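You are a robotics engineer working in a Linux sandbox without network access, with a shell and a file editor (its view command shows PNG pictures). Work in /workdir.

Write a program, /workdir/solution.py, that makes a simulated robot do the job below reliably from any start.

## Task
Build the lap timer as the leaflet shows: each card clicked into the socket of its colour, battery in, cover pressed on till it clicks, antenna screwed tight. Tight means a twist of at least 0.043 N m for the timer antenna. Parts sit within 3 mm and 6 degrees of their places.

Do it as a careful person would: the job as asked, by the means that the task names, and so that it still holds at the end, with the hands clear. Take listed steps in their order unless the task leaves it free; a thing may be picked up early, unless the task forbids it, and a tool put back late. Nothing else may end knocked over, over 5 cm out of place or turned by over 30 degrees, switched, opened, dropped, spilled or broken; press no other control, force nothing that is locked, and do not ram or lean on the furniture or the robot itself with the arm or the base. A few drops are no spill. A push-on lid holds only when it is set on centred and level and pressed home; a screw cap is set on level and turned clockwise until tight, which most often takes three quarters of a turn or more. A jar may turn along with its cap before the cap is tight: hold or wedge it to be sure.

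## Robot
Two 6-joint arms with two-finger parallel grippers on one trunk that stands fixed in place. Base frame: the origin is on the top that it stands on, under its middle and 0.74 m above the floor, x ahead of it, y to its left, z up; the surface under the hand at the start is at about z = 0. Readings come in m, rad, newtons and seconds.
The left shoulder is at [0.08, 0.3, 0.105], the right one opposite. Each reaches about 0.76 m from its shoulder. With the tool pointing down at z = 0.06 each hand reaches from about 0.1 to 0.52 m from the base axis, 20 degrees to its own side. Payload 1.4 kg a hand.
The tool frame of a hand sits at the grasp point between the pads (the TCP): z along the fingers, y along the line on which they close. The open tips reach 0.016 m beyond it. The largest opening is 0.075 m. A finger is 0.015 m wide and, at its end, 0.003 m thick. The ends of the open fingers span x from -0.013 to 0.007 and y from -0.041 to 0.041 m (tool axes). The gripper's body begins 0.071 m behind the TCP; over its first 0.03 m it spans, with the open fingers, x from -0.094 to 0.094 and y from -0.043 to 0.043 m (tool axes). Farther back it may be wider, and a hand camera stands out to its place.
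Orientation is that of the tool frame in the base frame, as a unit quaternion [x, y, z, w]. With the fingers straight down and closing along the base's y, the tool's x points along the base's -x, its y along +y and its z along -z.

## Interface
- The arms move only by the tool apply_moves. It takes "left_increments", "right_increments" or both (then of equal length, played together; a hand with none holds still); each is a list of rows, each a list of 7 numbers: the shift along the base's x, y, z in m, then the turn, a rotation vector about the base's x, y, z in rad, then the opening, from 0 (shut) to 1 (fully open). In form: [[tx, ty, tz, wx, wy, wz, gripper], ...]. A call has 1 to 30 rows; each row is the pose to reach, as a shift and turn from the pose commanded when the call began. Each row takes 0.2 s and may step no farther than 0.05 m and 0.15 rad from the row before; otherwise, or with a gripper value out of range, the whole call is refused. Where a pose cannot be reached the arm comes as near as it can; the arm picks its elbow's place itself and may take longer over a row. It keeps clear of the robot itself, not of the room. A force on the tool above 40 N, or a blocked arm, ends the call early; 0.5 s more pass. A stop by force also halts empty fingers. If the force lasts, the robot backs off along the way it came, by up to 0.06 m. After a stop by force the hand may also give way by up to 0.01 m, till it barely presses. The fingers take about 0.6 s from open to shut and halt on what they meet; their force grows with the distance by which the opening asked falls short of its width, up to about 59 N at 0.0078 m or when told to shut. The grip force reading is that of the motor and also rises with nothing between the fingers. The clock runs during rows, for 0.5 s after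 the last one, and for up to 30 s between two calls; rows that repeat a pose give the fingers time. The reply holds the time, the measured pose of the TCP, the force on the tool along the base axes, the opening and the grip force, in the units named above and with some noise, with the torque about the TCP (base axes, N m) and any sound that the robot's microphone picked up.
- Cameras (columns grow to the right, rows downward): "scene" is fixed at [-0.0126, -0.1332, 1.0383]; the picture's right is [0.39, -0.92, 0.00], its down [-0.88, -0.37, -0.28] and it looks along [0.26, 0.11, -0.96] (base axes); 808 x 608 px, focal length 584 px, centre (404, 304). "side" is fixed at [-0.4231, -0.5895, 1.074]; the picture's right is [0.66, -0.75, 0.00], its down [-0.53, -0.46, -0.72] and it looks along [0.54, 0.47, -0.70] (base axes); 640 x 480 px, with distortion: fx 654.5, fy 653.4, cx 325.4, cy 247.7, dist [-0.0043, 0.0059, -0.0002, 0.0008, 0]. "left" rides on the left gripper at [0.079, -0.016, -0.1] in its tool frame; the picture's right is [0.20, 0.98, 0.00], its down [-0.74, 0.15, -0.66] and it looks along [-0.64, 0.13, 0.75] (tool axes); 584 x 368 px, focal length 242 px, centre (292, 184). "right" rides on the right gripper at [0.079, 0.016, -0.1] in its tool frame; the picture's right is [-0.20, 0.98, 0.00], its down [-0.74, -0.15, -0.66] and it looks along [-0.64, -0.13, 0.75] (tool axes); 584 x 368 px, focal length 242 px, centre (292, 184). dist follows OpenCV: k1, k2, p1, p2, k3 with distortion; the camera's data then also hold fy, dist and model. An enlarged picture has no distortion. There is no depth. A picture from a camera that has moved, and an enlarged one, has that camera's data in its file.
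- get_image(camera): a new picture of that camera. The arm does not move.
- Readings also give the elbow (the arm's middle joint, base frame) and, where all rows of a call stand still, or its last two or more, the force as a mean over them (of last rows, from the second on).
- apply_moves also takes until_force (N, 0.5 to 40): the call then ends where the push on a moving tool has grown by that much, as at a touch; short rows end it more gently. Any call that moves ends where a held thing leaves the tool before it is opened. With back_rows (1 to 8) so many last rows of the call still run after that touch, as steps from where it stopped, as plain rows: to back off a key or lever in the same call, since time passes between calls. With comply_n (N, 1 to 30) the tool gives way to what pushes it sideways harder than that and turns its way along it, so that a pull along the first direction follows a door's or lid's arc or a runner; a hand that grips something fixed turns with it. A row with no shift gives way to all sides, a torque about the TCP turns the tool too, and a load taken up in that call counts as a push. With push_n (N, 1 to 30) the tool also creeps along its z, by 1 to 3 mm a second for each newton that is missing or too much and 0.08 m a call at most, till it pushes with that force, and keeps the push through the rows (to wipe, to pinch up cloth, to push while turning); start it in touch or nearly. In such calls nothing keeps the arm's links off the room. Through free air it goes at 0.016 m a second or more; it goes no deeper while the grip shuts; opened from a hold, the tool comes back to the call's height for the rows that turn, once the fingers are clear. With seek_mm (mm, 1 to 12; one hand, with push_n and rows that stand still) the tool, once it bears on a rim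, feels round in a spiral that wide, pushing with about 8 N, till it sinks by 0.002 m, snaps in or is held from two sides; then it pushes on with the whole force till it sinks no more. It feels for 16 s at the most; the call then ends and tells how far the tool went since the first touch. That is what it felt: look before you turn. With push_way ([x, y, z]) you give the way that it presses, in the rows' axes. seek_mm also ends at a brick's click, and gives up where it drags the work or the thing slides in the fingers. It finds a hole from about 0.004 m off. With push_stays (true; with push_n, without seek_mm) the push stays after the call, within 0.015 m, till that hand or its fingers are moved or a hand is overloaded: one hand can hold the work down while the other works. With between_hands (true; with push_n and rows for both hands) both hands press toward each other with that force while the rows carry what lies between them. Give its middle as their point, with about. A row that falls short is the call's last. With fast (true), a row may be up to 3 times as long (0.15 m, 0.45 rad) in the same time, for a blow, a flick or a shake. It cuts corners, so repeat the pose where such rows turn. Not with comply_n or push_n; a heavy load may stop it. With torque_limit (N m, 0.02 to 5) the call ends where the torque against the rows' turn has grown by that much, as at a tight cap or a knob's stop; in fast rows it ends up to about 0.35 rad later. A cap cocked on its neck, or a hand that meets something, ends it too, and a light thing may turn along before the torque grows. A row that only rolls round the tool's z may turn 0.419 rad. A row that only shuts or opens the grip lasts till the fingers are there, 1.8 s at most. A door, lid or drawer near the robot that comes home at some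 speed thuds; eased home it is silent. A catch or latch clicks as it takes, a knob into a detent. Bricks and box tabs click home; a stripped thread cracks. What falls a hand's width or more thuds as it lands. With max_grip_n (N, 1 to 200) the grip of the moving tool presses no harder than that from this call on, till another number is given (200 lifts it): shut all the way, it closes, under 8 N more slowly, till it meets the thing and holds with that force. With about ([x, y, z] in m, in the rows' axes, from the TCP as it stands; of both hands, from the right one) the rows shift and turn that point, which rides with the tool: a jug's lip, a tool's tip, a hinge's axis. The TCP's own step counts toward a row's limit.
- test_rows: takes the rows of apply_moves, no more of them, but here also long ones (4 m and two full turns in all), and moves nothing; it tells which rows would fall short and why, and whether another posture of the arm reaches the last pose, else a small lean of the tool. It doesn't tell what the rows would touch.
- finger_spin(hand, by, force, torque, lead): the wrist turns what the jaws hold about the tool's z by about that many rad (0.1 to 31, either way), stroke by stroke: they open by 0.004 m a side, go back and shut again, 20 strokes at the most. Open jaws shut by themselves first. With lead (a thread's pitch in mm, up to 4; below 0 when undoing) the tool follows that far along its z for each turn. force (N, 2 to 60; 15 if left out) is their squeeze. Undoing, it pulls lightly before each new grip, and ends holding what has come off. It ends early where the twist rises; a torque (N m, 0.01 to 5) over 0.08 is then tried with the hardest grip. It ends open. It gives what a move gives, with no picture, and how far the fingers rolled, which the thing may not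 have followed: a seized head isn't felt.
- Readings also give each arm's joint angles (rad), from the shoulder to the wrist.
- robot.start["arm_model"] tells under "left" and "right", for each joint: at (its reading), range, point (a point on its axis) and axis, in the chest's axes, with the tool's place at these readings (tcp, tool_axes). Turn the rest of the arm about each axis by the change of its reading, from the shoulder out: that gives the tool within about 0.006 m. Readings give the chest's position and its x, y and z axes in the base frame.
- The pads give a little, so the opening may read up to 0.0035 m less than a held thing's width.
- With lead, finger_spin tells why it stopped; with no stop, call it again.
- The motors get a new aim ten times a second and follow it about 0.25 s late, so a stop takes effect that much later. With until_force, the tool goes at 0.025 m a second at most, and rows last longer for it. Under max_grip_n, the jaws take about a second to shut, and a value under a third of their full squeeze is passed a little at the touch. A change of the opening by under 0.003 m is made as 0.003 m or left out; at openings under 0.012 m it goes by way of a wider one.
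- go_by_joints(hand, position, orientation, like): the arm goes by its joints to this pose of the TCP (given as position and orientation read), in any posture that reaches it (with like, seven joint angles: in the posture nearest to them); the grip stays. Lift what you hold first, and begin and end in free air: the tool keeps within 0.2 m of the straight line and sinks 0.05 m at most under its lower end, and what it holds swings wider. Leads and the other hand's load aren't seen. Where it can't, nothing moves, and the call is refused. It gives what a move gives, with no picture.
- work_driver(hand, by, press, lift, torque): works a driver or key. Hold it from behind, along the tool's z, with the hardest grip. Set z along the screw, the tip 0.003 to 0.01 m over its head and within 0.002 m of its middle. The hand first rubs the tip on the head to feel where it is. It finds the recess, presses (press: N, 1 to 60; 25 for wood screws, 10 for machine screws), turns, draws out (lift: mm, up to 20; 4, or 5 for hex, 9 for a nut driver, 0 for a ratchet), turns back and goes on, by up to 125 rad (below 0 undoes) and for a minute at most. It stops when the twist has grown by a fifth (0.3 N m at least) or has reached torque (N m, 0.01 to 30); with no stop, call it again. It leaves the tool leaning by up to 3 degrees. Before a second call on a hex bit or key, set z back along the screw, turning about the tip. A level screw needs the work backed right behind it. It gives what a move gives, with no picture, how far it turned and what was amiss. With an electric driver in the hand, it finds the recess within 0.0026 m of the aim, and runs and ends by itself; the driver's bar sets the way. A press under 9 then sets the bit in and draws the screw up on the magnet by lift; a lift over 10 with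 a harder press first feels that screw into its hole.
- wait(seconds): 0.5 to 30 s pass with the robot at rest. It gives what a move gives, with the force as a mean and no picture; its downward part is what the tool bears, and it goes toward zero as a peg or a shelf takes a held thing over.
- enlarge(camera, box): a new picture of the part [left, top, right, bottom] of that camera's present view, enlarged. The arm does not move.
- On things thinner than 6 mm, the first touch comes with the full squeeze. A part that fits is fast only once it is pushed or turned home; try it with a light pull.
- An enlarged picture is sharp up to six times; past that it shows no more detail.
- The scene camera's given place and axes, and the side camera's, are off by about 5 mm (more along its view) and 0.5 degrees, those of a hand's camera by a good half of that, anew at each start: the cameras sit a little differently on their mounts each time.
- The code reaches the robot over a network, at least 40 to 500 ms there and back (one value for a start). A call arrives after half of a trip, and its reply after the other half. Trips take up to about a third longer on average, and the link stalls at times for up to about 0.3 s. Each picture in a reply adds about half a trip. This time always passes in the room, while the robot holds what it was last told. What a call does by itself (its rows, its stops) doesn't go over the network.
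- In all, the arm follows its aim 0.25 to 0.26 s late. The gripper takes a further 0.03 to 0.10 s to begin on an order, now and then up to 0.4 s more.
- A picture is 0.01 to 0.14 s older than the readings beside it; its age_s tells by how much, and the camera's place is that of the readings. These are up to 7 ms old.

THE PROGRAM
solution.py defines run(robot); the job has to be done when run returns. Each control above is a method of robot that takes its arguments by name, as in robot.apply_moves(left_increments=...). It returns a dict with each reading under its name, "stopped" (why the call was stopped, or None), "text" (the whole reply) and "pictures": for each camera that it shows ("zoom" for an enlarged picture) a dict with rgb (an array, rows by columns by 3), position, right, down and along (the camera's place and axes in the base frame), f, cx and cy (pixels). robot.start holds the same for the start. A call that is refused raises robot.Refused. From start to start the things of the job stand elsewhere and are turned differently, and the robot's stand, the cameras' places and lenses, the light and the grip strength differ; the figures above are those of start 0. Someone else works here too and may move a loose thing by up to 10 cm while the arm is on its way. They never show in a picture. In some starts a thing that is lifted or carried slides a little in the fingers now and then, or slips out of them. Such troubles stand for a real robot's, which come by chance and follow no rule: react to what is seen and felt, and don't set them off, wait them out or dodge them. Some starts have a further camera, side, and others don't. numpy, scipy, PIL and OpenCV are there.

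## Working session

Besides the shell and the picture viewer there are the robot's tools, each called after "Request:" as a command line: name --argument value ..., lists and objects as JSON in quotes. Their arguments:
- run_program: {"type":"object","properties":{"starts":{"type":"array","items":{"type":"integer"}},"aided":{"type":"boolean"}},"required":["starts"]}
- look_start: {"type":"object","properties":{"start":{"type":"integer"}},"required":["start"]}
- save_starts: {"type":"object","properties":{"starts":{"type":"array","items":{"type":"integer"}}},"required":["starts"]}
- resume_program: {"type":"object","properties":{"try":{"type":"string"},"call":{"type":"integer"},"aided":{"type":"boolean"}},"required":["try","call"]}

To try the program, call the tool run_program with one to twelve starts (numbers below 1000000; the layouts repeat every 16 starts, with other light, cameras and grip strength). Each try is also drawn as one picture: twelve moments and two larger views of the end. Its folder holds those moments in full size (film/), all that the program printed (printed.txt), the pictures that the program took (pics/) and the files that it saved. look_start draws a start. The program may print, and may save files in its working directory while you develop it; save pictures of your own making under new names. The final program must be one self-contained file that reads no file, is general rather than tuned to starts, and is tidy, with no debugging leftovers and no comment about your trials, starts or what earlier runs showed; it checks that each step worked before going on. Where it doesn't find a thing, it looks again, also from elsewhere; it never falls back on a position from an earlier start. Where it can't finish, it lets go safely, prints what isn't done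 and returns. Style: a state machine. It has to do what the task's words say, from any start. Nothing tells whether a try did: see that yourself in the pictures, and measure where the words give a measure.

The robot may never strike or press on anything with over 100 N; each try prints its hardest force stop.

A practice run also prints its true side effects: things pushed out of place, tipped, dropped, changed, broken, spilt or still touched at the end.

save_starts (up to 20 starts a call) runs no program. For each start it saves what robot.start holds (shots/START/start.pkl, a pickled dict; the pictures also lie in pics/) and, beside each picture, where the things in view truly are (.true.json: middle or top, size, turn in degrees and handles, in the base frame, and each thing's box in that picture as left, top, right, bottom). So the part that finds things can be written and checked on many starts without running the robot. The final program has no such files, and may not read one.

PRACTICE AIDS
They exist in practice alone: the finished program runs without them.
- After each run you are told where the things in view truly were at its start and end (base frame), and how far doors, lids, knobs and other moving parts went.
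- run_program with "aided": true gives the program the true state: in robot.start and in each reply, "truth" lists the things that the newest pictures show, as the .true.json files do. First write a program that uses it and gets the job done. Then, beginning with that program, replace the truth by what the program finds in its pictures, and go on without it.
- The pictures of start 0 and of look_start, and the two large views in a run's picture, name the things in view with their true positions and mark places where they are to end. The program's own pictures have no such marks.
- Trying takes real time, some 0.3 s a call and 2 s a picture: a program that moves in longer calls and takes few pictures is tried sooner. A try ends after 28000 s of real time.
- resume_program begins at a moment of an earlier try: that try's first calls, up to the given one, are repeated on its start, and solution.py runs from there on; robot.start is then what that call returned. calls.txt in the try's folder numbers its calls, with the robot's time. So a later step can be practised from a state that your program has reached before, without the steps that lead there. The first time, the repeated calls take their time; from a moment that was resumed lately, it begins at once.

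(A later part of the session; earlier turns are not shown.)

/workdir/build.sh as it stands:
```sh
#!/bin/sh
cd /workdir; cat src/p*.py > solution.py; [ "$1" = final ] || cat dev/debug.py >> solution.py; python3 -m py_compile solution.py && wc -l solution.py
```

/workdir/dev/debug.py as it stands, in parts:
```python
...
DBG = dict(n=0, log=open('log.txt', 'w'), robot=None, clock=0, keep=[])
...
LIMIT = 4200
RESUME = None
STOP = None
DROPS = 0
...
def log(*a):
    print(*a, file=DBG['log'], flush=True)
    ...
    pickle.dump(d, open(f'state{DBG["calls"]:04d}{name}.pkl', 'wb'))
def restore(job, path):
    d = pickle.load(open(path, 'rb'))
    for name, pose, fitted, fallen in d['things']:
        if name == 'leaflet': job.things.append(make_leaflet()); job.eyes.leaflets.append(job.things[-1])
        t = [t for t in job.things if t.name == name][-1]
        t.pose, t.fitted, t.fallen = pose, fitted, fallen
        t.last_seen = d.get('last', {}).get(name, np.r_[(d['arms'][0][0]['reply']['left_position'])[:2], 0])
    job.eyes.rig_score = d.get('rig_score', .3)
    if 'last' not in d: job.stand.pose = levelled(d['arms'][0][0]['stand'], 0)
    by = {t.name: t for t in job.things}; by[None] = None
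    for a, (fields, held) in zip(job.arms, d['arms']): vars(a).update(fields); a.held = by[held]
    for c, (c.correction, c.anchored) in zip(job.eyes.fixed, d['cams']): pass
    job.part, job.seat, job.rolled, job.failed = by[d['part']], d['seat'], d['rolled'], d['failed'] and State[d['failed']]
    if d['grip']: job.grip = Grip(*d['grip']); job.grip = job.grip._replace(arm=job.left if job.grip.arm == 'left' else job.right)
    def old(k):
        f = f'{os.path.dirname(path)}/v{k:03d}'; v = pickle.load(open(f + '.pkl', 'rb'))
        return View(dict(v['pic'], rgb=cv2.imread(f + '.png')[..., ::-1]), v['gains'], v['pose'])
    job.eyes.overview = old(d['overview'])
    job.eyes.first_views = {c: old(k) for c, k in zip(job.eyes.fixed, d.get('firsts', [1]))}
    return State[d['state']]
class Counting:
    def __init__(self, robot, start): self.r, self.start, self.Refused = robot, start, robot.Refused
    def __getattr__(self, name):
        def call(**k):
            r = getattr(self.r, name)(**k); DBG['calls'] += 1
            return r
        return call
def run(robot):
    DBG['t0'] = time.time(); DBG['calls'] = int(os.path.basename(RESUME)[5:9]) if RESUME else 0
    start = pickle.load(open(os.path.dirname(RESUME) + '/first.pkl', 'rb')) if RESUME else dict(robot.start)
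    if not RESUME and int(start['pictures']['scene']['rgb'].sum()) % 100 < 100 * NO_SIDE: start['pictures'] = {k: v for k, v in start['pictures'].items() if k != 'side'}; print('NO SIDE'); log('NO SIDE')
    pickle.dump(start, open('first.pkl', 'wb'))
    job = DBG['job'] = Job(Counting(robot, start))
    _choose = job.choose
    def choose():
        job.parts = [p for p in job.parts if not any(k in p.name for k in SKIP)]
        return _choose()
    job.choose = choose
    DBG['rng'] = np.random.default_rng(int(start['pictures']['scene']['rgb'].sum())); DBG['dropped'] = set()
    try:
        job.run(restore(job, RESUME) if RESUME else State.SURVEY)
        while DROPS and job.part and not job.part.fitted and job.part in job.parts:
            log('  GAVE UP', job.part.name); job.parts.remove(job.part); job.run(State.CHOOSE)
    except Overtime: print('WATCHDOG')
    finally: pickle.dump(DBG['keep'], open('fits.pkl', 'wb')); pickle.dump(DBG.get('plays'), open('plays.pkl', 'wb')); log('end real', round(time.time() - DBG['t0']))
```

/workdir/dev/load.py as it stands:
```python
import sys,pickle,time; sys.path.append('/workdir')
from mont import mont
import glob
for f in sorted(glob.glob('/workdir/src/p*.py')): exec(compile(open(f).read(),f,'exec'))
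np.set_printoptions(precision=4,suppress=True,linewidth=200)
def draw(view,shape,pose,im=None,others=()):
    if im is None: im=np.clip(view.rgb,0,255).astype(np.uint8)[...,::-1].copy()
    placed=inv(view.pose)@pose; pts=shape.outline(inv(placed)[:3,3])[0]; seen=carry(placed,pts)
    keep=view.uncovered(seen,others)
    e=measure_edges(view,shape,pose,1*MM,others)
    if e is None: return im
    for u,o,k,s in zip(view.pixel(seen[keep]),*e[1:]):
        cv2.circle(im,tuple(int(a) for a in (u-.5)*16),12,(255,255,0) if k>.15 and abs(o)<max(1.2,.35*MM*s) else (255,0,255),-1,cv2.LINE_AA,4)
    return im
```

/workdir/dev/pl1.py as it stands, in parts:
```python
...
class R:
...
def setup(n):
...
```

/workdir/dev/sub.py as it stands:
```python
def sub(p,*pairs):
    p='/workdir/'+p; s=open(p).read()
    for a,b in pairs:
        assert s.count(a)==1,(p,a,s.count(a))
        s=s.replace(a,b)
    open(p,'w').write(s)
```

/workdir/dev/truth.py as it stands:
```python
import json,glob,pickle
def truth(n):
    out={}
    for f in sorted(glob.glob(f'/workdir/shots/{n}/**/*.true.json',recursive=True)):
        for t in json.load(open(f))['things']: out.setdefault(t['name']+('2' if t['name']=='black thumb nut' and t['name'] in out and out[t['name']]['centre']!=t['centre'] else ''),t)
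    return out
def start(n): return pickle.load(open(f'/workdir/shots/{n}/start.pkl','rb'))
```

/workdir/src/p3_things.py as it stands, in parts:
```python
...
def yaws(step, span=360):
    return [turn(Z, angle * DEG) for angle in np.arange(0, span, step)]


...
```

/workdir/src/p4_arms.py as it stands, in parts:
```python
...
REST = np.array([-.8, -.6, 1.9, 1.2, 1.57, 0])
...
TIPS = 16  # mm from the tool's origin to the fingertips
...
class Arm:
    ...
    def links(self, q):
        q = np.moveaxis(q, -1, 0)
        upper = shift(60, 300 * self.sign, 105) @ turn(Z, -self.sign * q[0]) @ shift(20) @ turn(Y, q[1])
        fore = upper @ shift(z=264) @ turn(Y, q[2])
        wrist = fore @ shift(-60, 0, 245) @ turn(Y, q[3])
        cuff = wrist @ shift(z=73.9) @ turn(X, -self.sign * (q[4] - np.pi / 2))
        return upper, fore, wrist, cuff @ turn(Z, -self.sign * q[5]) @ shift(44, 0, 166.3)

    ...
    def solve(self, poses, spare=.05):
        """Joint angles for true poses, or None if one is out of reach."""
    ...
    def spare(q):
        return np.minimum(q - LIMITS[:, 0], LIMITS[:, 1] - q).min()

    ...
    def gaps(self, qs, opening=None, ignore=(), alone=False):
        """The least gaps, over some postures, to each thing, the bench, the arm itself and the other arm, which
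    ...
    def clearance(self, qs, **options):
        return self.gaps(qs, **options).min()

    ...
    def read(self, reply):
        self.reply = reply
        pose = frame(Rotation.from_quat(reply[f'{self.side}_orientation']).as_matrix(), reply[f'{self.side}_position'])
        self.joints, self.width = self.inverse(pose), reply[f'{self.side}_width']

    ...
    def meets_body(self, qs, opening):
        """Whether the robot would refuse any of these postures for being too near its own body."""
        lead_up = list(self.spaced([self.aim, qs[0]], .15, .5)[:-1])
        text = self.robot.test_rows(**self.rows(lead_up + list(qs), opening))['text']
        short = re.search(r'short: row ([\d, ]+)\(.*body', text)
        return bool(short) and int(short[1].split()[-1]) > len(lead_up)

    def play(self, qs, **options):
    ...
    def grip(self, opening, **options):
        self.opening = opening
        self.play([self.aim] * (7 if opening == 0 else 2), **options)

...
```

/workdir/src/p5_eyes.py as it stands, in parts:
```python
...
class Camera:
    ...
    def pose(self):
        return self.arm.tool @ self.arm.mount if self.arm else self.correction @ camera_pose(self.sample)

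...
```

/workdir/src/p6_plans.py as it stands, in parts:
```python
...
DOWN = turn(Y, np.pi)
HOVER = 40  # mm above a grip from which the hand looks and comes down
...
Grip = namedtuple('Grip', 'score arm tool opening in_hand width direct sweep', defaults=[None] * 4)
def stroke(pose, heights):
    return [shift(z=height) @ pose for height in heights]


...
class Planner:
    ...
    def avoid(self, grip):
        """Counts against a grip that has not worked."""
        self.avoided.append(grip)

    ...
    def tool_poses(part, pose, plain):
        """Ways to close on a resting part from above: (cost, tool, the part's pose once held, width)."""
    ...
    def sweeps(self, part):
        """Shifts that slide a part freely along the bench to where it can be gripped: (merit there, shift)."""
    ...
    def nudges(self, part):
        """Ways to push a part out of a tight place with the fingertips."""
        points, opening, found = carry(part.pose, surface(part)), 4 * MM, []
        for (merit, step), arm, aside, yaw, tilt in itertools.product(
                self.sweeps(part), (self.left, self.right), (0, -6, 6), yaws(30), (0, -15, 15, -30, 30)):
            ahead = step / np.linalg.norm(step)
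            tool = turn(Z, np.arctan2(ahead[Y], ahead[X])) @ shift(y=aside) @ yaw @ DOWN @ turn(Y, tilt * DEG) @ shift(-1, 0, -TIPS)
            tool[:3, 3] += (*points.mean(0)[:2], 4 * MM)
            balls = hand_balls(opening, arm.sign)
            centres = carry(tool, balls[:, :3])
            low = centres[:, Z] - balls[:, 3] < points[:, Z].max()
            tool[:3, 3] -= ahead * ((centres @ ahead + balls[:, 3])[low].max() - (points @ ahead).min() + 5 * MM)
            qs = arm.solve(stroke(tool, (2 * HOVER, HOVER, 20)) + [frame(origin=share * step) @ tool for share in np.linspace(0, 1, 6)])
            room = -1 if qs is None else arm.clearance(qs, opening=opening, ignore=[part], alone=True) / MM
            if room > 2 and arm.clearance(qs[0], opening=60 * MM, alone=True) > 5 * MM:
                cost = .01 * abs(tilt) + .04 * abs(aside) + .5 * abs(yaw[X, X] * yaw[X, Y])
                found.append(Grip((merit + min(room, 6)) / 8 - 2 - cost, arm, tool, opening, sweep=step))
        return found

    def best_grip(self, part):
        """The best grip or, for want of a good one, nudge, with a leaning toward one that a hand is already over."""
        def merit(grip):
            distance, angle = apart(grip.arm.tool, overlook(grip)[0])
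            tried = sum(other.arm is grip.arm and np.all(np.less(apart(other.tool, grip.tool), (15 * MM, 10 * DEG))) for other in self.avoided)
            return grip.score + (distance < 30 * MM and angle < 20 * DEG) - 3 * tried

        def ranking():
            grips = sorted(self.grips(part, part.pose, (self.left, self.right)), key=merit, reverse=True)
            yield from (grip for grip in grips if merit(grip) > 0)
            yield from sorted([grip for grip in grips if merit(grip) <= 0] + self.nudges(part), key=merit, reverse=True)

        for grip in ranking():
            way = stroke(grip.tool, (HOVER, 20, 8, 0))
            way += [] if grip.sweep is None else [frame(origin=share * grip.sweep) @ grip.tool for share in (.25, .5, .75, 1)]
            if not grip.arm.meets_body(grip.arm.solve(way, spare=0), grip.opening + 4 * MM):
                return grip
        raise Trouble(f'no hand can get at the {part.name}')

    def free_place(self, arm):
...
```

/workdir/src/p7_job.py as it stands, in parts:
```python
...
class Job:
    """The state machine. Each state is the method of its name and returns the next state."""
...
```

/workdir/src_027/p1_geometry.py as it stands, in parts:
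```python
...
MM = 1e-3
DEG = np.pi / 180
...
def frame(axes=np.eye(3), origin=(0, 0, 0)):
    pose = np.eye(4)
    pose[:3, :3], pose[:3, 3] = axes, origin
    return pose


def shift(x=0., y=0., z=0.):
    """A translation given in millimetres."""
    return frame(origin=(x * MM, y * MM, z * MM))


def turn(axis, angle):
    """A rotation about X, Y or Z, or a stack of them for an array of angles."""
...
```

```bash
cd /workdir; cat dev/blue2.py; OMP_NUM_THREADS=1 python3 dev/show.py 027_start3 v1 v97 v98 v12; grep -n "test_rows" -c runs/027_start3/calls.txt; ls runs/027_start3 | grep -v "^v\|^state"
```

```text
from pl1 import *
job=setup(3); part=job.parts[3]; pl=job.planner; print(part.pose[:3,3])
for p in job.parts[:3]: p.pose=job.timer.pose@p.seats[0]
t=time.time(); print([(round(m,1),s.round(3)) for m,s in pl.sweeps(part)]); N=pl.nudges(part); print(time.time()-t,len(N))
for g in sorted(N,key=lambda g:-g.score)[:12]: print('%.2f'%g.score,g.arm.side,g.tool[:3,3].round(3),g.tool[:3,X].round(1),g.tool[:3,Z].round(1),g.sweep.round(3))
print(simulate(setup(3)))
672
calls.txt
film
film.png
first.pkl
fits.pkl
log.txt
pics
plays.pkl
printed.txt
solution.py
```

View /workdir/pics/a.png

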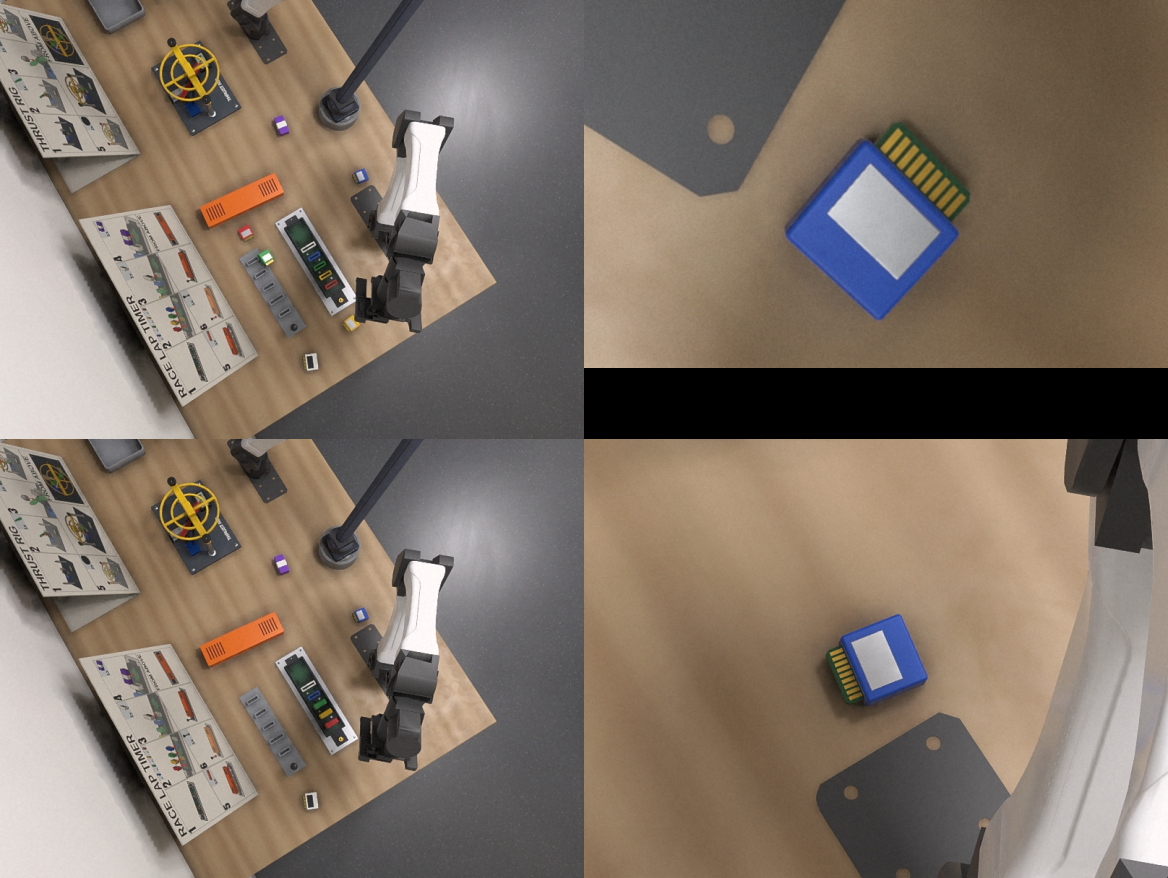

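```bash
cd /workdir; sed -n 176,200p runs/027_start3/log.txt | cut -c1-220; sed -n 170,186p runs/027_start19/log.txt | cut -c1-220; sed -n 286,300p runs/027_start3/calls.txt | tr '\n' ';'
```

```text
   check 0.4959349593495935 [ 0.5 -0.4 -0.1  0.1  0.   0.1]
CHOOSE green card call=287 t=556 real=898
APPROACH blue card call=290 t=569 real=907
    grip plan left score -0.4 direct None open 0.004 tilt 15 [0.011 0.173 0.019] [ 0.104 -0.017  0.   ]
      fit#90 [97] blue card q 0.81 n 127 moved [-0.5  0.2  0.5 -0.3  1.   5.7] at [ 39.8 169.3   6. ] 2.7s
  !! Trouble('no hand can get at the blue card')
RECOVER blue card call=333 t=585 real=982
FIND blue card call=333 t=585 real=982
      fit#91 [99] blue card q 0.84 n 114 moved [-1.4 -1.6 -8.9  0.4  0.4  5.8] at [ 39.2 169.8  -3.4] 3.6s
APPROACH blue card call=337 t=614 real=998
    grip plan left score -0.4 direct None open 0.004 tilt 15 [0.011 0.173 0.019] [ 0.104 -0.017  0.   ]
      fit#92 [100] blue card q 0.82 n 128 moved [ 0.2  0.4  0.6 -0.1  1.1  5.6] at [ 39.5 169.4   6.1] 5.0s
  !! Trouble('no hand can get at the blue card')
RECOVER blue card call=408 t=644 real=1111
FIND blue card call=408 t=644 real=1111
      fit#93 [102] blue card q 0.84 n 114 moved [-1.4 -1.6 -9.   0.4  0.3  5.8] at [ 39.2 169.8  -3.5] 1.4s
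APPROACH blue card call=412 t=675 real=1123
    grip plan left score -0.4 direct None open 0.004 tilt 15 [0.011 0.173 0.019] [ 0.104 -0.017  0.   ]
      fit#94 [103] blue card q 0.91 n 129 moved [-0.3 -0.3 -1.2  0.3  4.4  5.2] at [ 38.9 168.8   4.3] 1.3s
  !! Trouble('no hand can get at the blue card')
RECOVER blue card call=482 t=705 real=1217
FIND blue card call=482 t=705 real=1217
      fit#95 [105] blue card q 0.83 n 113 moved [-1.4 -1.6 -8.6  0.5  0.3  5.8] at [ 39.3 169.9  -3.1] 2.6s
APPROACH blue card call=486 t=734 real=1230
    grip plan left score -0.4 direct None open 0.004 tilt 15 [0.011 0.173 0.019] [ 0.104 -0.017  0.   ]
APPROACH blue card call=279 t=502 real=807
    grip plan left score -0.4 direct None open 0.004 tilt 15 [0.002 0.179 0.019] [ 0.104 -0.017  0.   ]
      fit#83 [92] blue card q 0.85 n 133 moved [-0.6 -0.  -0.1  0.1  1.2  5.3] at [ 31.7 175.6   5.4] 0.1s
  !! Trouble('no hand can get at the blue card')
RECOVER blue card call=326 t=518 real=877
FIND blue card call=326 t=518 real=877
      fit#84 [94] blue card q 0.96 n 131 moved [-1.2  0.8 -4.4 -1.1  0.4  5.7] at [ 31.1 178.1   1.1] 0.2s
APPROACH blue card call=330 t=543 real=887
    grip plan left score -0.8 direct None open 0.004 tilt 15 [0.002 0.175 0.019] [ 0.104 -0.017  0.   ]
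      fit#85 [95] blue card q 1.00 n 156 moved [-0.3 -0.2  0.5 -0.4  1.4  5.3] at [ 31.9 175.4   6. ] 0.1s
  !! Trouble('no hand can get at the blue card')
RECOVER blue card call=400 t=564 real=992
FIND blue card call=400 t=564 real=992
      fit#86 [97] blue card q 0.98 n 133 moved [-1.1  0.8 -4.4 -1.1  0.4  5.6] at [ 31.1 178.1   1.1] 0.1s
APPROACH blue card call=404 t=590 real=1002
    grip plan left score -1.1 direct None open 0.004 tilt 30 [-0.001  0.176  0.017] [ 0.069 -0.011  0.   ]
      fit#87 [98] blue card q 1.00 n 156 moved [ 0.3 -0.1  1.   0.8  0.8  5.4] at [ 31.5 175.4   6.5] 0.1s
286 556.1 s enlarge;287 557.0 s enlarge;288 563.7 s apply_moves;289 568.6 s apply_moves;290 568.9 s enlarge;291 576.2 s test_rows;292 576.6 s test_rows;293 576.9 s test_rows;294 583.8 s apply_moves;295 585.0 s apply_moves;296 585.3 s enlarge;297 594.5 s test_rows;298 594.8 s test_rows;299 595.1 s test_rows;300 595.4 s test_rows;
```

```bash
cd /workdir; python3 - <<'EOF'
exec(open('dev/sub.py').read())
sub('dev/debug.py',("class Counting:","""class Counting:"""),
("""            r = getattr(self.r, name)(**k); DBG['calls'] += 1
""","""            r = getattr(self.r, name)(**k); DBG['calls'] += 1
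            if name == 'test_rows' and 'short' in r['text']: log('    test', len(list(k.values())[0]), r['text'][:420].replace('\\n', ' | '))
"""),
("RESUME = None","RESUME = '/workdir/runs/027_start3/state0290APPROACH.pkl'"),
("STOP = None","STOP = lambda job, name: name == 'RECOVER'"))
EOF
./build.sh
```

```text
2016 solution.py
```

Request:
resume_program --try "027_start3" --call 290

```text
start 3: the program ran to its end; ended at 609 s after 43 calls; force stops 0; side effects: none; picture: runs/028_start3/film.png
truly, at the start (base frame, m): timer battery middle [0.143, -0.039, 0.011], turned 80.0 degrees; red receiver card middle [0.354, 0.147, 0.006], turned 87.0 degrees; yellow receiver card middle [0.254, 0.461, 0.006], turned 6.0 degrees; green receiver card middle [0.344, 0.224, 0.012], turned 3.0 degrees; blue receiver card middle [0.044, 0.17, 0.006], turned 171.0 degrees; white controller card middle [0.381, 0.486, 0.006], turned 156.0 degrees; timer cover middle [0.322, 0.076, 0.019], turned -6.0 degrees; timer antenna middle [0.372, 0.397, 0.045], turned -89.0 degrees; card holder middle [0.374, 0.301, 0.007], turned -89.0 degrees; black thumb nut middle [0.275, -0.32, 0.11], turned -90.0 degrees; propeller guard middle [0.275, -0.238, 0.111], turned -90.0 degrees; spinner nut middle [0.275, -0.238, 0.086], turned -90.0 degrees; broken red propeller middle [0.284, -0.232, 0.071], turned -145.0 degrees; black thumb nut middle [0.275, -0.156, 0.11], turned -90.0 degrees; thrust rig leaflet middle [0.574, -0.37, 0.133], turned -90.0 degrees; lap timer leaflet middle [0.574, 0.2, 0.133], turned -90.0 degrees
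truly, at the end (base frame, m): timer battery middle [0.143, -0.039, 0.011], turned 80.0 degrees; red receiver card middle [0.245, 0.358, 0.032], turned -91.0 degrees; yellow receiver card middle [0.245, 0.332, 0.032], turned -90.0 degrees; green receiver card middle [0.245, 0.306, 0.032], turned 90.0 degrees; blue receiver card middle [0.044, 0.17, 0.006], turned 171.0 degrees; white controller card middle [0.381, 0.486, 0.006], turned 156.0 degrees; timer cover middle [0.322, 0.076, 0.019], turned -6.0 degrees; timer antenna middle [0.372, 0.397, 0.045], turned -89.0 degrees; black thumb nut middle [0.275, -0.32, 0.11], turned -90.0 degrees; green test propeller middle [0.222, -0.545, 0.023], turned -90.0 degrees; propeller peg middle [0.222, -0.545, 0.013], turned -90.0 degrees; propeller guard middle [0.275, -0.238, 0.111], turned -90.0 degrees; spinner nut middle [0.275, -0.238, 0.086], turned -90.0 degrees; broken red propeller middle [0.284, -0.232, 0.071], turned -145.0 degrees; scrap tray middle [0.34, -0.56, 0.015], turned -90.0 degrees; black thumb nut middle [0.275, -0.156, 0.11], turned -90.0 degrees
Trying again, as no hand can get at the blue card.
WATCHDOG
```

```bash
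cd /workdir; cut -c1-400 runs/028_start3/log.txt | head -30
```

```text
APPROACH blue card call=290 t=0 real=1
    test 27 left hand would fall short: row 16, 24, 25, 26, 27 (row 16: the arm would meet the robot's body; short by 0.019 m and 5.358 rad; no clear posture reaches the last pose from here; it does with the tool turned by [0.262, -0.052, 0.0] rad about the base axes)
    test 23 left hand would fall short: row 18, 19, 20, 21, 22, 23 (row 18: the arm would meet the robot's body; short by 0.006 m and 0.0 rad; another posture of the arm reaches the last pose)
    test 28 left hand would fall short: row 19, 20, 21, 22, 23, 24, 25, 26, 27, 28 (row 19: joint 4, 6 at its end (1 is at the shoulder); short by 0.012 m and 3.595 rad; another posture of the arm reaches the last pose)
    grip plan left score -0.4 direct None open 0.004 tilt 15 [0.011 0.173 0.019] [ 0.104 -0.017  0.   ]
      fit#0 [3] blue card q 0.83 n 129 moved [-0.4  0.1  0.3 -0.4  1.5  5.7] at [ 39.9 169.2   5.8] 1.3s
    test 9 left hand would fall short: row 6, 7, 8, 9 (row 6: the arm would meet the robot's body; short by 0.016 m and 0.0 rad; another posture of the arm reaches the last pose)
    test 9 left hand would fall short: row 6, 7, 8, 9 (row 6: the arm would meet the robot's body; short by 0.022 m and 0.0 rad; another posture of the arm reaches the last pose)
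    test 9 left hand would fall short: row 6, 7, 8, 9 (row 6: the arm would meet the robot's body; short by 0.01 m and 0.0 rad; another posture of the arm reaches the last pose)
    test 9 left hand would fall short: row 6, 7, 8, 9 (row 6: the arm would meet the robot's body; short by 0.008 m and 0.0 rad; no clear posture reaches the last pose from here)
    test 9 left hand would fall short: row 6, 7, 8, 9 (row 6: the arm would meet the robot's body; short by 0.025 m and 0.0 rad; no clear posture reaches the last pose from here; it does with the tool turned by [0.244, 0.07, 0.0] rad about the base axes)
    test 9 left hand would fall short: row 6, 7, 8, 9 (row 6: the arm would meet the robot's body; short by 0.013 m and 0.0 rad; no clear posture reaches the last pose from here; it does with the tool turned by [0.506, 0.157, 0.0] rad about the base axes)
    test 9 left hand would fall short: row 6, 7, 8, 9 (row 6: the arm would meet the robot's body; short by 0.016 m and 0.0 rad; no clear posture reaches the last pose from here)
    test 9 left hand would fall short: row 7, 8, 9 (row 7: the arm would meet the robot's body; short by 0.018 m and 0.0 rad; no clear posture reaches the last pose from here; it does with the tool turned by [0.227, 0.454, 0.105] rad about the base axes)
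    test 9 left hand would fall short: row 2, 3, 4, 5, 6, 7, 8, 9 (row 2: the arm would meet the robot's body; short by 0.005 m and 0.0 rad; no clear posture reaches the last pose from here; it does with the tool turned by [0.244, 0.07, 0.07] rad about the base axes)
    test 9 left hand would fall short: row 2, 3, 4, 5, 6, 7, 8, 9 (row 2: the arm would meet the robot's body; short by 0.005 m and 0.0 rad; no clear posture reaches the last pose from here)
    test 12 left hand would fall short: row 5, 6, 7, 8, 9, 10, 11, 12 (row 5: the arm would meet the robot's body; short by 0.011 m and 0.157 rad; no clear posture reaches the last pose from here; it does with the tool turned by [0.262, -0.052, 0.0] rad about the base axes)
    test 21 left hand would fall short: row 11, 12, 13, 14, 15, 16, 17, 18, 19, 20, 21 (row 11: the arm would meet the robot's body; short by 0.004 m and 0.14 rad; another posture of the arm reaches the last pose)
    test 16 left hand would fall short: row 6, 7, 8, 9, 10, 11, 12, 13, 14, 15, 16 (row 6: the arm would meet the robot's body; short by 0.005 m and 0.227 rad; another posture of the arm reaches the last pose)
    test 23 left hand would fall short: row 14, 15, 16, 17, 18, 19, 20, 21, 22, 23 (row 14: the arm would meet the robot's body; short by 0.007 m and 0.175 rad; another posture of the arm reaches the last pose)
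    test 17 left hand would fall short: row 8, 9, 10, 11, 12, 13, 14, 15, 16, 17 (row 8: the arm would meet the robot's body; short by 0.005 m and 0.157 rad; another posture of the arm reaches the last pose)
    test 17 left hand would fall short: row 8, 9, 10, 11, 12, 13, 14, 15, 16, 17 (row 8: the arm would meet the robot's body; short by 0.004 m and 0.157 rad; another posture of the arm reaches the last pose)
    test 21 left hand would fall short: row 11, 12, 13, 14, 15, 16, 17, 18, 19, 20, 21 (row 11: the arm would meet the robot's body; short by 0.004 m and 0.14 rad; no clear posture reaches the last pose from here)
    test 16 left hand would fall short: row 6, 7, 8, 9, 10, 11, 12, 13, 14, 15, 16 (row 6: the arm would meet the robot's body; short by 0.004 m and 0.192 rad; another posture of the arm reaches the last pose)
    test 12 left hand would fall short: row 5, 6, 7, 8, 9, 10, 11, 12 (row 5: the arm would meet the robot's body; short by 0.011 m and 0.157 rad; no clear posture reaches the last pose from here)
    test 16 left hand would fall short: row 6, 7, 8, 9, 10, 11, 12, 13, 14, 15, 16 (row 6: the arm would meet the robot's body; short by 0.005 m and 0.227 rad; another posture of the arm reaches the last pose)
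    test 15 left hand would fall short: row 3, 4, 5, 6, 7, 8, 9, 10, 11, 12, 13, 14, 15 (row 3: the arm would meet the robot's body; short by 0.009 m and 0.262 rad; another posture of the arm reaches the last pose)
    test 14 left hand would fall short: row 4, 5, 6, 7, 8, 9, 10, 11, 12, 13, 14 (row 4: the arm would meet the robot's body; short by 0.004 m and 0.157 rad; another posture of the arm reaches the last pose)
    test 17 left hand would fall short: row 8, 9, 10, 11, 12, 13, 14, 15, 16, 17 (row 8: the arm would meet the robot's body; short by 0.005 m and 0.157 rad; another posture of the arm reaches the last pose)
    test 19 left hand would fall short: row 7, 8, 9, 10, 11, 12, 13, 14, 15, 16, 17, 18, 19 (row 7: the arm would meet the robot's body; short by 0.003 m and 0.14 rad; another posture of the arm reaches the last pose)
```

```bash
cd /workdir/dev; cat > blue3.py <<'EOF'
from pl1 import *
job=setup(3); part=job.parts[3]; pl=job.planner; L,Rr=job.arms; print(part.pose[:3,3])
for p in job.parts[:3]: p.pose=job.timer.pose@p.seats[0]
for rest in [REST.copy(),(-.8,0,1.3,1.2,1.57,0),(0,-.6,1.9,1.2,1.57,0),(-.8,-.2,1.5,1.2,1.57,0)]:
    REST[:]=rest; print('rest',REST,[l[:3,3].round(2) for l in L.links(REST)], 'self',L.gaps(REST,alone=True)[-3:])
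    for cost,tool,base,width in pl.tool_poses(part,part.pose,False):
        qs=Rr.solve(stroke(tool,(0,8,20,HOVER)))
        if qs is None: continue
        g=Rr.gaps(qs,opening=width+.007,ignore=[part],alone=True)
        if cost<1.9 and abs(tool[2,3]-.02)<.004: print('  %.1f'%cost,tool[:3,X].round(1),tool[:3,Z].round(1),'stand %.0f min %.0f'%(g[0]*1000,g[1:-3].min()*1000),(g[-3:]*1000).round(),'spare %.2f'%Rr.spare(qs))
EOF
OMP_NUM_THREADS=1 python3 blue3.py
```

```text
[0.0477 0.1694 0.0055]
rest [-0.8  -0.6   1.9   1.2   1.57  0.  ] [array([0.07, 0.31, 0.1 ]), array([-0.03,  0.21,  0.32]), array([0.12, 0.37, 0.45]), array([0.2 , 0.44, 0.23])] self [0.2147 0.0743 0.2728]
  0.1 [ 1.  -0.2 -0. ] [-0.  0. -1.] stand -15 min 100 [  6. 222. -84.] spare 0.07
  1.3 [ 1.  -0.2 -0. ] [-0.  0. -1.] stand -14 min 100 [  7. 221. -85.] spare 0.06
  0.6 [ 1.  -0.2 -0.2] [-0.2  0.  -1. ] stand -14 min 80 [  5. 225. -54.] spare 0.15
  1.8 [ 1.  -0.2 -0.2] [-0.2  0.  -1. ] stand -14 min 81 [  7. 225. -54.] spare 0.15
  1.1 [ 0.9 -0.1 -0.4] [-0.4  0.1 -0.9] stand -13 min 52 [  6. 226. -41.] spare 0.21
  1.5 [ 0.8 -0.1 -0.6] [-0.6  0.1 -0.8] stand -13 min 32 [  6. 227. -35.] spare 0.23
  0.1 [-1.   0.2 -0. ] [ 0. -0. -1.] stand -15 min 100 [  5. 223. -18.] spare 0.16
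  1.3 [-1.   0.2 -0. ] [ 0. -0. -1.] stand -14 min 100 [  8. 223. -19.] spare 0.15
  0.6 [-1.   0.2 -0.2] [ 0.2 -0.  -1. ] stand -13 min 100 [  5. 219. -43.] spare 0.06
  0.6 [-1.   0.2  0.2] [-0.2  0.  -1. ] stand -14 min 76 [  5. 225. -35.] spare 0.22
  1.8 [-1.   0.2  0.2] [-0.2  0.  -1. ] stand -14 min 78 [  7. 225. -36.] spare 0.22
  1.1 [-0.9  0.1  0.4] [-0.4  0.1 -0.9] stand -13 min 53 [  6. 227. -41.] spare 0.26
  1.5 [-0.8  0.1  0.6] [-0.6  0.1 -0.8] stand -12 min 36 [  6. 227. -33.] spare 0.28
  1.3 [-0.2 -1.  -0.2] [ 0.   0.2 -1. ] stand -9 min 100 [  5. 173. -61.] spare 0.35
  1.8 [-0.1 -0.9 -0.4] [ 0.1  0.4 -0.9] stand -22 min 100 [  6. 223. -43.] spare 0.74
rest [-0.8   0.    1.3   1.2   1.57  0.  ] [array([0.07, 0.31, 0.1 ]), array([0.07, 0.31, 0.37]), array([0.23, 0.47, 0.49]), array([0.3 , 0.55, 0.27])] self [0.2609 0.1443 0.4839]
  0.1 [ 1.  -0.2 -0. ] [-0.  0. -1.] stand -15 min 100 [  6. 222.   6.] spare 0.07
  1.3 [ 1.  -0.2 -0. ] [-0.  0. -1.] stand -14 min 100 [  7. 221.   6.] spare 0.06
  0.6 [ 1.  -0.2 -0.2] [-0.2  0.  -1. ] stand -14 min 80 [  5. 225.   5.] spare 0.15
  1.8 [ 1.  -0.2 -0.2] [-0.2  0.  -1. ] stand -14 min 81 [  7. 225.   5.] spare 0.15
  1.1 [ 0.9 -0.1 -0.4] [-0.4  0.1 -0.9] stand -13 min 52 [  6. 226.   4.] spare 0.21
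  1.5 [ 0.8 -0.1 -0.6] [-0.6  0.1 -0.8] stand -13 min 32 [  6. 227.   5.] spare 0.23
  0.1 [-1.   0.2 -0. ] [ 0. -0. -1.] stand -15 min 100 [  5. 223.   7.] spare 0.16
  1.3 [-1.   0.2 -0. ] [ 0. -0. -1.] stand -14 min 100 [  8. 223.   7.] spare 0.15
  0.6 [-1.   0.2 -0.2] [ 0.2 -0.  -1. ] stand -13 min 100 [  5. 219.   5.] spare 0.06
  0.6 [-1.   0.2  0.2] [-0.2  0.  -1. ] stand -14 min 76 [  5. 225.  13.] spare 0.22
  1.8 [-1.   0.2  0.2] [-0.2  0.  -1. ] stand -14 min 78 [  7. 225.  12.] spare 0.22
  1.1 [-0.9  0.1  0.4] [-0.4  0.1 -0.9] stand -13 min 53 [  6. 227.  19.] spare 0.26
  1.5 [-0.8  0.1  0.6] [-0.6  0.1 -0.8] stand -12 min 36 [  6. 227.  15.] spare 0.28
  1.3 [-0.2 -1.  -0.2] [ 0.   0.2 -1. ] stand -9 min 100 [  5. 173. -23.] spare 0.35
  1.8 [-0.1 -0.9 -0.4] [ 0.1  0.4 -0.9] stand -22 min 100 [  6. 223.   0.] spare 0.74
rest [ 0.   -0.6   1.9   1.2   1.57  0.  ] [array([0.08, 0.3 , 0.1 ]), array([-0.07,  0.3 ,  0.32]), array([0.15, 0.3 , 0.45]), array([0.26, 0.3 , 0.23])] self [0.2147 0.0743 0.4329]
  0.1 [ 1.  -0.2 -0. ] [-0.  0. -1.] stand -15 min 100 [  6. 222.  -1.] spare 0.07
  1.3 [ 1.  -0.2 -0. ] [-0.  0. -1.] stand -14 min 100 [  7. 221.  -1.] spare 0.06
  0.6 [ 1.  -0.2 -0.2] [-0.2  0.  -1. ] stand -14 min 80 [  5. 225.  -2.] spare 0.15
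  1.8 [ 1.  -0.2 -0.2] [-0.2  0.  -1. ] stand -14 min 81 [  7. 225.  -3.] spare 0.15
  1.1 [ 0.9 -0.1 -0.4] [-0.4  0.1 -0.9] stand -13 min 52 [  6. 226.  -1.] spare 0.21
  1.5 [ 0.8 -0.1 -0.6] [-0.6  0.1 -0.8] stand -13 min 32 [  6. 227.   2.] spare 0.23
  0.1 [-1.   0.2 -0. ] [ 0. -0. -1.] stand -15 min 100 [  5. 223.   4.] spare 0.16
  1.3 [-1.   0.2 -0. ] [ 0. -0. -1.] stand -14 min 100 [  8. 223.   4.] spare 0.15
  0.6 [-1.   0.2 -0.2] [ 0.2 -0.  -1. ] stand -13 min 100 [  5. 219.   4.] spare 0.06
  0.6 [-1.   0.2  0.2] [-0.2  0.  -1. ] stand -14 min 76 [  5. 225.   5.] spare 0.22
  1.8 [-1.   0.2  0.2] [-0.2  0.  -1. ] stand -14 min 78 [  7. 225.   5.] spare 0.22
  1.1 [-0.9  0.1  0.4] [-0.4  0.1 -0.9] stand -13 min 53 [  6. 227.   9.] spare 0.26
  1.5 [-0.8  0.1  0.6] [-0.6  0.1 -0.8] stand -12 min 36 [  6. 227.  14.] spare 0.28
  1.3 [-0.2 -1.  -0.2] [ 0.   0.2 -1. ] stand -9 min 100 [  5. 173. -27.] spare 0.35
  1.8 [-0.1 -0.9 -0.4] [ 0.1  0.4 -0.9] stand -22 min 100 [  6. 223.  -5.] spare 0.74
rest [-0.8  -0.2   1.5   1.2   1.57  0.  ] [array([0.07, 0.31, 0.1 ]), array([0.04, 0.28, 0.36]), array([0.19, 0.43, 0.49]), array([0.27, 0.51, 0.27])] self [0.2556 0.1274 0.4114]
  0.1 [ 1.  -0.2 -0. ] [-0.  0. -1.] stand -15 min 100 [  6. 222. -25.] spare 0.07
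  1.3 [ 1.  -0.2 -0. ] [-0.  0. -1.] stand -14 min 100 [  7. 221. -25.] spare 0.06
  0.6 [ 1.  -0.2 -0.2] [-0.2  0.  -1. ] stand -14 min 80 [  5. 225. -22.] spare 0.15
  1.8 [ 1.  -0.2 -0.2] [-0.2  0.  -1. ] stand -14 min 81 [  7. 225. -22.] spare 0.15
  1.1 [ 0.9 -0.1 -0.4] [-0.4  0.1 -0.9] stand -13 min 52 [  6. 226.  -7.] spare 0.21
  1.5 [ 0.8 -0.1 -0.6] [-0.6  0.1 -0.8] stand -13 min 32 [  6. 227.  -8.] spare 0.23
  0.1 [-1.   0.2 -0. ] [ 0. -0. -1.] stand -15 min 100 [  5. 223.  -2.] spare 0.16
  1.3 [-1.   0.2 -0. ] [ 0. -0. -1.] stand -14 min 100 [  8. 223.  -3.] spare 0.15
  0.6 [-1.   0.2 -0.2] [ 0.2 -0.  -1. ] stand -13 min 100 [  5. 219. -23.] spare 0.06
  0.6 [-1.   0.2  0.2] [-0.2  0.  -1. ] stand -14 min 76 [  5. 225.   7.] spare 0.22
  1.8 [-1.   0.2  0.2] [-0.2  0.  -1. ] stand -14 min 78 [  7. 225.   7.] spare 0.22
  1.1 [-0.9  0.1  0.4] [-0.4  0.1 -0.9] stand -13 min 53 [  6. 227.   2.] spare 0.26
  1.5 [-0.8  0.1  0.6] [-0.6  0.1 -0.8] stand -12 min 36 [  6. 227.  -0.] spare 0.28
  1.3 [-0.2 -1.  -0.2] [ 0.   0.2 -1. ] stand -9 min 100 [  5. 173. -30.] spare 0.35
  1.8 [-0.1 -0.9 -0.4] [ 0.1  0.4 -0.9] stand -22 min 100 [  6. 223. -10.] spare 0.74
```

```bash
cd /workdir; cat > /tmp/e5.py <<'EOF'
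exec(open('dev/sub.py').read())
sub('src/p4_arms.py',
("""        \"\"\"Whether the robot would refuse any of these postures for being too near its own body.\"\"\"
""","""        \"\"\"Whether the robot would refuse any of these postures for being too near its own body. That may stay
        open, if it refuses the direct way to them already.\"\"\"
"""),
("""        return bool(short) and int(short[1].split()[-1]) > len(lead_up)
""","""        refused = [int(row) - len(lead_up) for row in short[1].split(',')] if short else []
        return any(row > 0 for row in refused) and (0 not in refused or 'no clear posture' in text)
"""))
sub('src/p6_plans.py',
("""        for (merit, step), arm, aside, yaw, tilt in itertools.product(
                self.sweeps(part), (self.left, self.right), (0, -6, 6), yaws(30), (0, -15, 15, -30, 30)):
""","""        leans = [(X, 0), *itertools.product((X, Y), (-15, 15, -30, 30))]
        for (merit, step), arm, aside, yaw, (axis, tilt) in itertools.product(
                self.sweeps(part), (self.left, self.right), (0, -6, 6), yaws(30), leans):
"""),
("@ DOWN @ turn(Y, tilt * DEG) @ shift(-1, 0, -TIPS)","@ DOWN @ turn(axis, tilt * DEG) @ shift(-1, 0, -TIPS)"),
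("""            room = -1 if qs is None else arm.clearance(qs, opening=opening, ignore=[part], alone=True) / MM
            if room > 2 and arm.clearance(qs[0], opening=60 * MM, alone=True) > 5 * MM:
                cost = .01 * abs(tilt) + .04 * abs(aside) + .5 * abs(yaw[X, X] * yaw[X, Y])
                found.append(Grip((merit + min(room, 6)) / 8 - 2 - cost, arm, tool, opening, sweep=step))
""","""            if qs is None:
                continue
            gaps = arm.gaps(qs, opening=opening, ignore=[part], alone=True) / MM
            if gaps.min() > 2 and arm.clearance(qs[0], opening=60 * MM, alone=True) > 5 * MM:
                cost = .01 * abs(tilt) + .04 * abs(aside) + .5 * abs(yaw[X, X] * yaw[X, Y])
                found.append(Grip((merit + min(*gaps[:-3], 12)) / 8 - 2.5 - cost, arm, tool, opening, sweep=step))
"""),
("""            if not grip.arm.meets_body(grip.arm.solve(way, spare=0), grip.opening + 4 * MM):
                return grip
""","""            if not grip.arm.meets_body(grip.arm.solve(way, spare=0), grip.opening + 4 * MM):
                return grip
            self.avoid(grip)
"""))
EOF
python3 /tmp/e5.py; cd dev; cat > rs.py <<'EOF'
# offline restore of a saved state
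from pl1 import *
import types
def restored(path):
    src=open('/workdir/dev/debug.py').read(); a=src.index('def restore'); b=src.index('class Counting'); exec(src[a:b],globals())
    r=R(); r.start=pickle.load(open(os.path.dirname(path)+'/first.pkl','rb')); job=Job(r); restore(job,path); return job
EOF
cat > blue4.py <<'EOF'
from rs import *
job=restored('/workdir/runs/027_start3/state0290APPROACH.pkl'); part=job.part; pl=job.planner; print(part.pose[:3,3])
t=time.time(); N=pl.nudges(part); print(time.time()-t,len(N))
for g in sorted(N,key=lambda g:-g.score)[:16]:
    qs=g.arm.solve([frame(origin=s*g.sweep)@g.tool for s in np.linspace(0,1,6)],spare=0); gp=g.arm.gaps(qs,opening=.004,ignore=[part],alone=True)*1000
    print('%.2f'%g.score,g.arm.side,g.tool[:3,3].round(3),g.tool[:3,X].round(1),g.tool[:3,Z].round(1),g.sweep.round(3),gp[0].round(),gp[-3:].round())
EOF
OMP_NUM_THREADS=1 python3 blue4.py
```

```text
[0.0412 0.171  0.0055]
11.904564619064331 53
-0.13 left [0.014 0.171 0.019] [ 0.9  0.4 -0. ] [-0.1  0.2 -1. ] [ 0.104 -0.017  0.   ] 13.0 [  7.  38. 181.]
-0.13 left [0.012 0.172 0.019] [-0.8  0.6 -0. ] [ 0.2  0.2 -1. ] [ 0.104 -0.017  0.   ] 12.0 [  7.  42. 181.]
-0.16 left [0.014 0.165 0.019] [ 1.  -0.2 -0. ] [ 0.   0.3 -1. ] [ 0.104 -0.017  0.   ] 20.0 [  7.  49. 189.]
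-0.37 left [0.013 0.165 0.019] [ 0.9  0.4 -0. ] [-0.1  0.2 -1. ] [ 0.104 -0.017  0.   ] 13.0 [  7.  43. 175.]
-0.37 left [0.01  0.167 0.019] [0.9 0.3 0.3] [ 0.2  0.1 -1. ] [ 0.104 -0.017  0.   ] 14.0 [  7.  24. 201.]
-0.37 left [0.011 0.166 0.019] [-0.8  0.6 -0. ] [ 0.2  0.2 -1. ] [ 0.104 -0.017  0.   ] 13.0 [  7.  48. 175.]
-0.37 left [0.008 0.168 0.019] [-0.7  0.6  0.3] [-0.2  0.2 -1. ] [ 0.104 -0.017  0.   ] 14.0 [  7.  46. 204.]
-0.39 left [0.012 0.172 0.019] [-0.8  0.6 -0. ] [ 0.2  0.2 -1. ] [ 0.069 -0.011  0.   ] 13.0 [  7.  51. 181.]
-0.40 left [0.014 0.171 0.019] [ 0.9  0.4 -0. ] [-0.1  0.2 -1. ] [ 0.069 -0.011  0.   ] 12.0 [  7.  38. 181.]
-0.41 left [0.014 0.165 0.019] [ 1.  -0.2 -0. ] [ 0.   0.3 -1. ] [ 0.069 -0.011  0.   ] 20.0 [  7.  49. 189.]
-0.54 left [0.002 0.173 0.017] [-0.7  0.5  0.5] [-0.4  0.3 -0.9] [ 0.069 -0.011  0.   ] 13.0 [  5.  55. 192.]
-0.54 left [0.011 0.173 0.019] [0.9 0.3 0.3] [ 0.2  0.1 -1. ] [ 0.104 -0.017  0.   ] 9.0 [  7.  20. 206.]
-0.62 left [0.009 0.174 0.019] [-0.7  0.6  0.3] [-0.2  0.2 -1. ] [ 0.104 -0.017  0.   ] 8.0 [  7.  40. 209.]
-0.63 left [0.013 0.165 0.019] [ 0.9  0.4 -0. ] [-0.1  0.2 -1. ] [ 0.069 -0.011  0.   ] 15.0 [  7.  43. 175.]
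-0.63 left [0.01  0.167 0.019] [0.9 0.3 0.3] [ 0.2  0.1 -1. ] [ 0.069 -0.011  0.   ] 14.0 [  7.  24. 201.]
-0.63 left [0.011 0.166 0.019] [-0.8  0.6 -0. ] [ 0.2  0.2 -1. ] [ 0.069 -0.011  0.   ] 13.0 [  7.  57. 175.]
```

```bash
cd /workdir; sed -i "s/^STOP = .*/STOP = lambda job, name: job.part.name == 'white card' or sum(job.visits.values()) > 14/" dev/debug.py; ./build.sh
```

```text
2022 solution.py
```

Request:
resume_program --try "027_start3" --call 290

```text
start 3: the program ran to its end; ended at 1065 s after 246 calls; force stops 0; side effects: none; picture: runs/029_start3/film.png
truly, at the start (base frame, m): timer battery middle [0.143, -0.039, 0.011], turned 80.0 degrees; red receiver card middle [0.354, 0.147, 0.006], turned 87.0 degrees; yellow receiver card middle [0.254, 0.461, 0.006], turned 6.0 degrees; green receiver card middle [0.344, 0.224, 0.012], turned 3.0 degrees; blue receiver card middle [0.044, 0.17, 0.006], turned 171.0 degrees; white controller card middle [0.381, 0.486, 0.006], turned 156.0 degrees; timer cover middle [0.322, 0.076, 0.019], turned -6.0 degrees; timer antenna middle [0.372, 0.397, 0.045], turned -89.0 degrees; card holder middle [0.374, 0.301, 0.007], turned -89.0 degrees; black thumb nut middle [0.275, -0.32, 0.11], turned -90.0 degrees; propeller guard middle [0.275, -0.238, 0.111], turned -90.0 degrees; spinner nut middle [0.275, -0.238, 0.086], turned -90.0 degrees; broken red propeller middle [0.284, -0.232, 0.071], turned -145.0 degrees; black thumb nut middle [0.275, -0.156, 0.11], turned -90.0 degrees; thrust rig leaflet middle [0.574, -0.37, 0.133], turned -90.0 degrees; lap timer leaflet middle [0.574, 0.2, 0.133], turned -90.0 degrees
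truly, at the end (base frame, m): timer battery middle [0.143, -0.039, 0.011], turned 80.0 degrees; red receiver card middle [0.245, 0.358, 0.032], turned -91.0 degrees; yellow receiver card middle [0.245, 0.332, 0.032], turned -90.0 degrees; green receiver card middle [0.245, 0.306, 0.032], turned 90.0 degrees; blue receiver card middle [0.044, 0.17, 0.006], turned 171.0 degrees; white controller card middle [0.381, 0.486, 0.006], turned 156.0 degrees; timer cover middle [0.322, 0.076, 0.019], turned -6.0 degrees; timer antenna middle [0.372, 0.397, 0.045], turned -89.0 degrees; black thumb nut middle [0.275, -0.32, 0.11], turned -90.0 degrees; green test propeller middle [0.222, -0.545, 0.023], turned -90.0 degrees; propeller peg middle [0.222, -0.545, 0.013], turned -90.0 degrees; propeller guard middle [0.275, -0.238, 0.111], turned -90.0 degrees; spinner nut middle [0.275, -0.238, 0.086], turned -90.0 degrees; broken red propeller middle [0.284, -0.232, 0.071], turned -145.0 degrees; scrap tray middle [0.34, -0.56, 0.015], turned -90.0 degrees; black thumb nut middle [0.275, -0.156, 0.11], turned -90.0 degrees
Trying again, as there is no steady view of the blue card.
Trying again, as there is no steady view of the blue card.
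Trying again, as the left arm did not get where it should.
Trying again, as there is no steady view of the blue card.
Trying again, as there is no steady view of the blue card.
WATCHDOG
```

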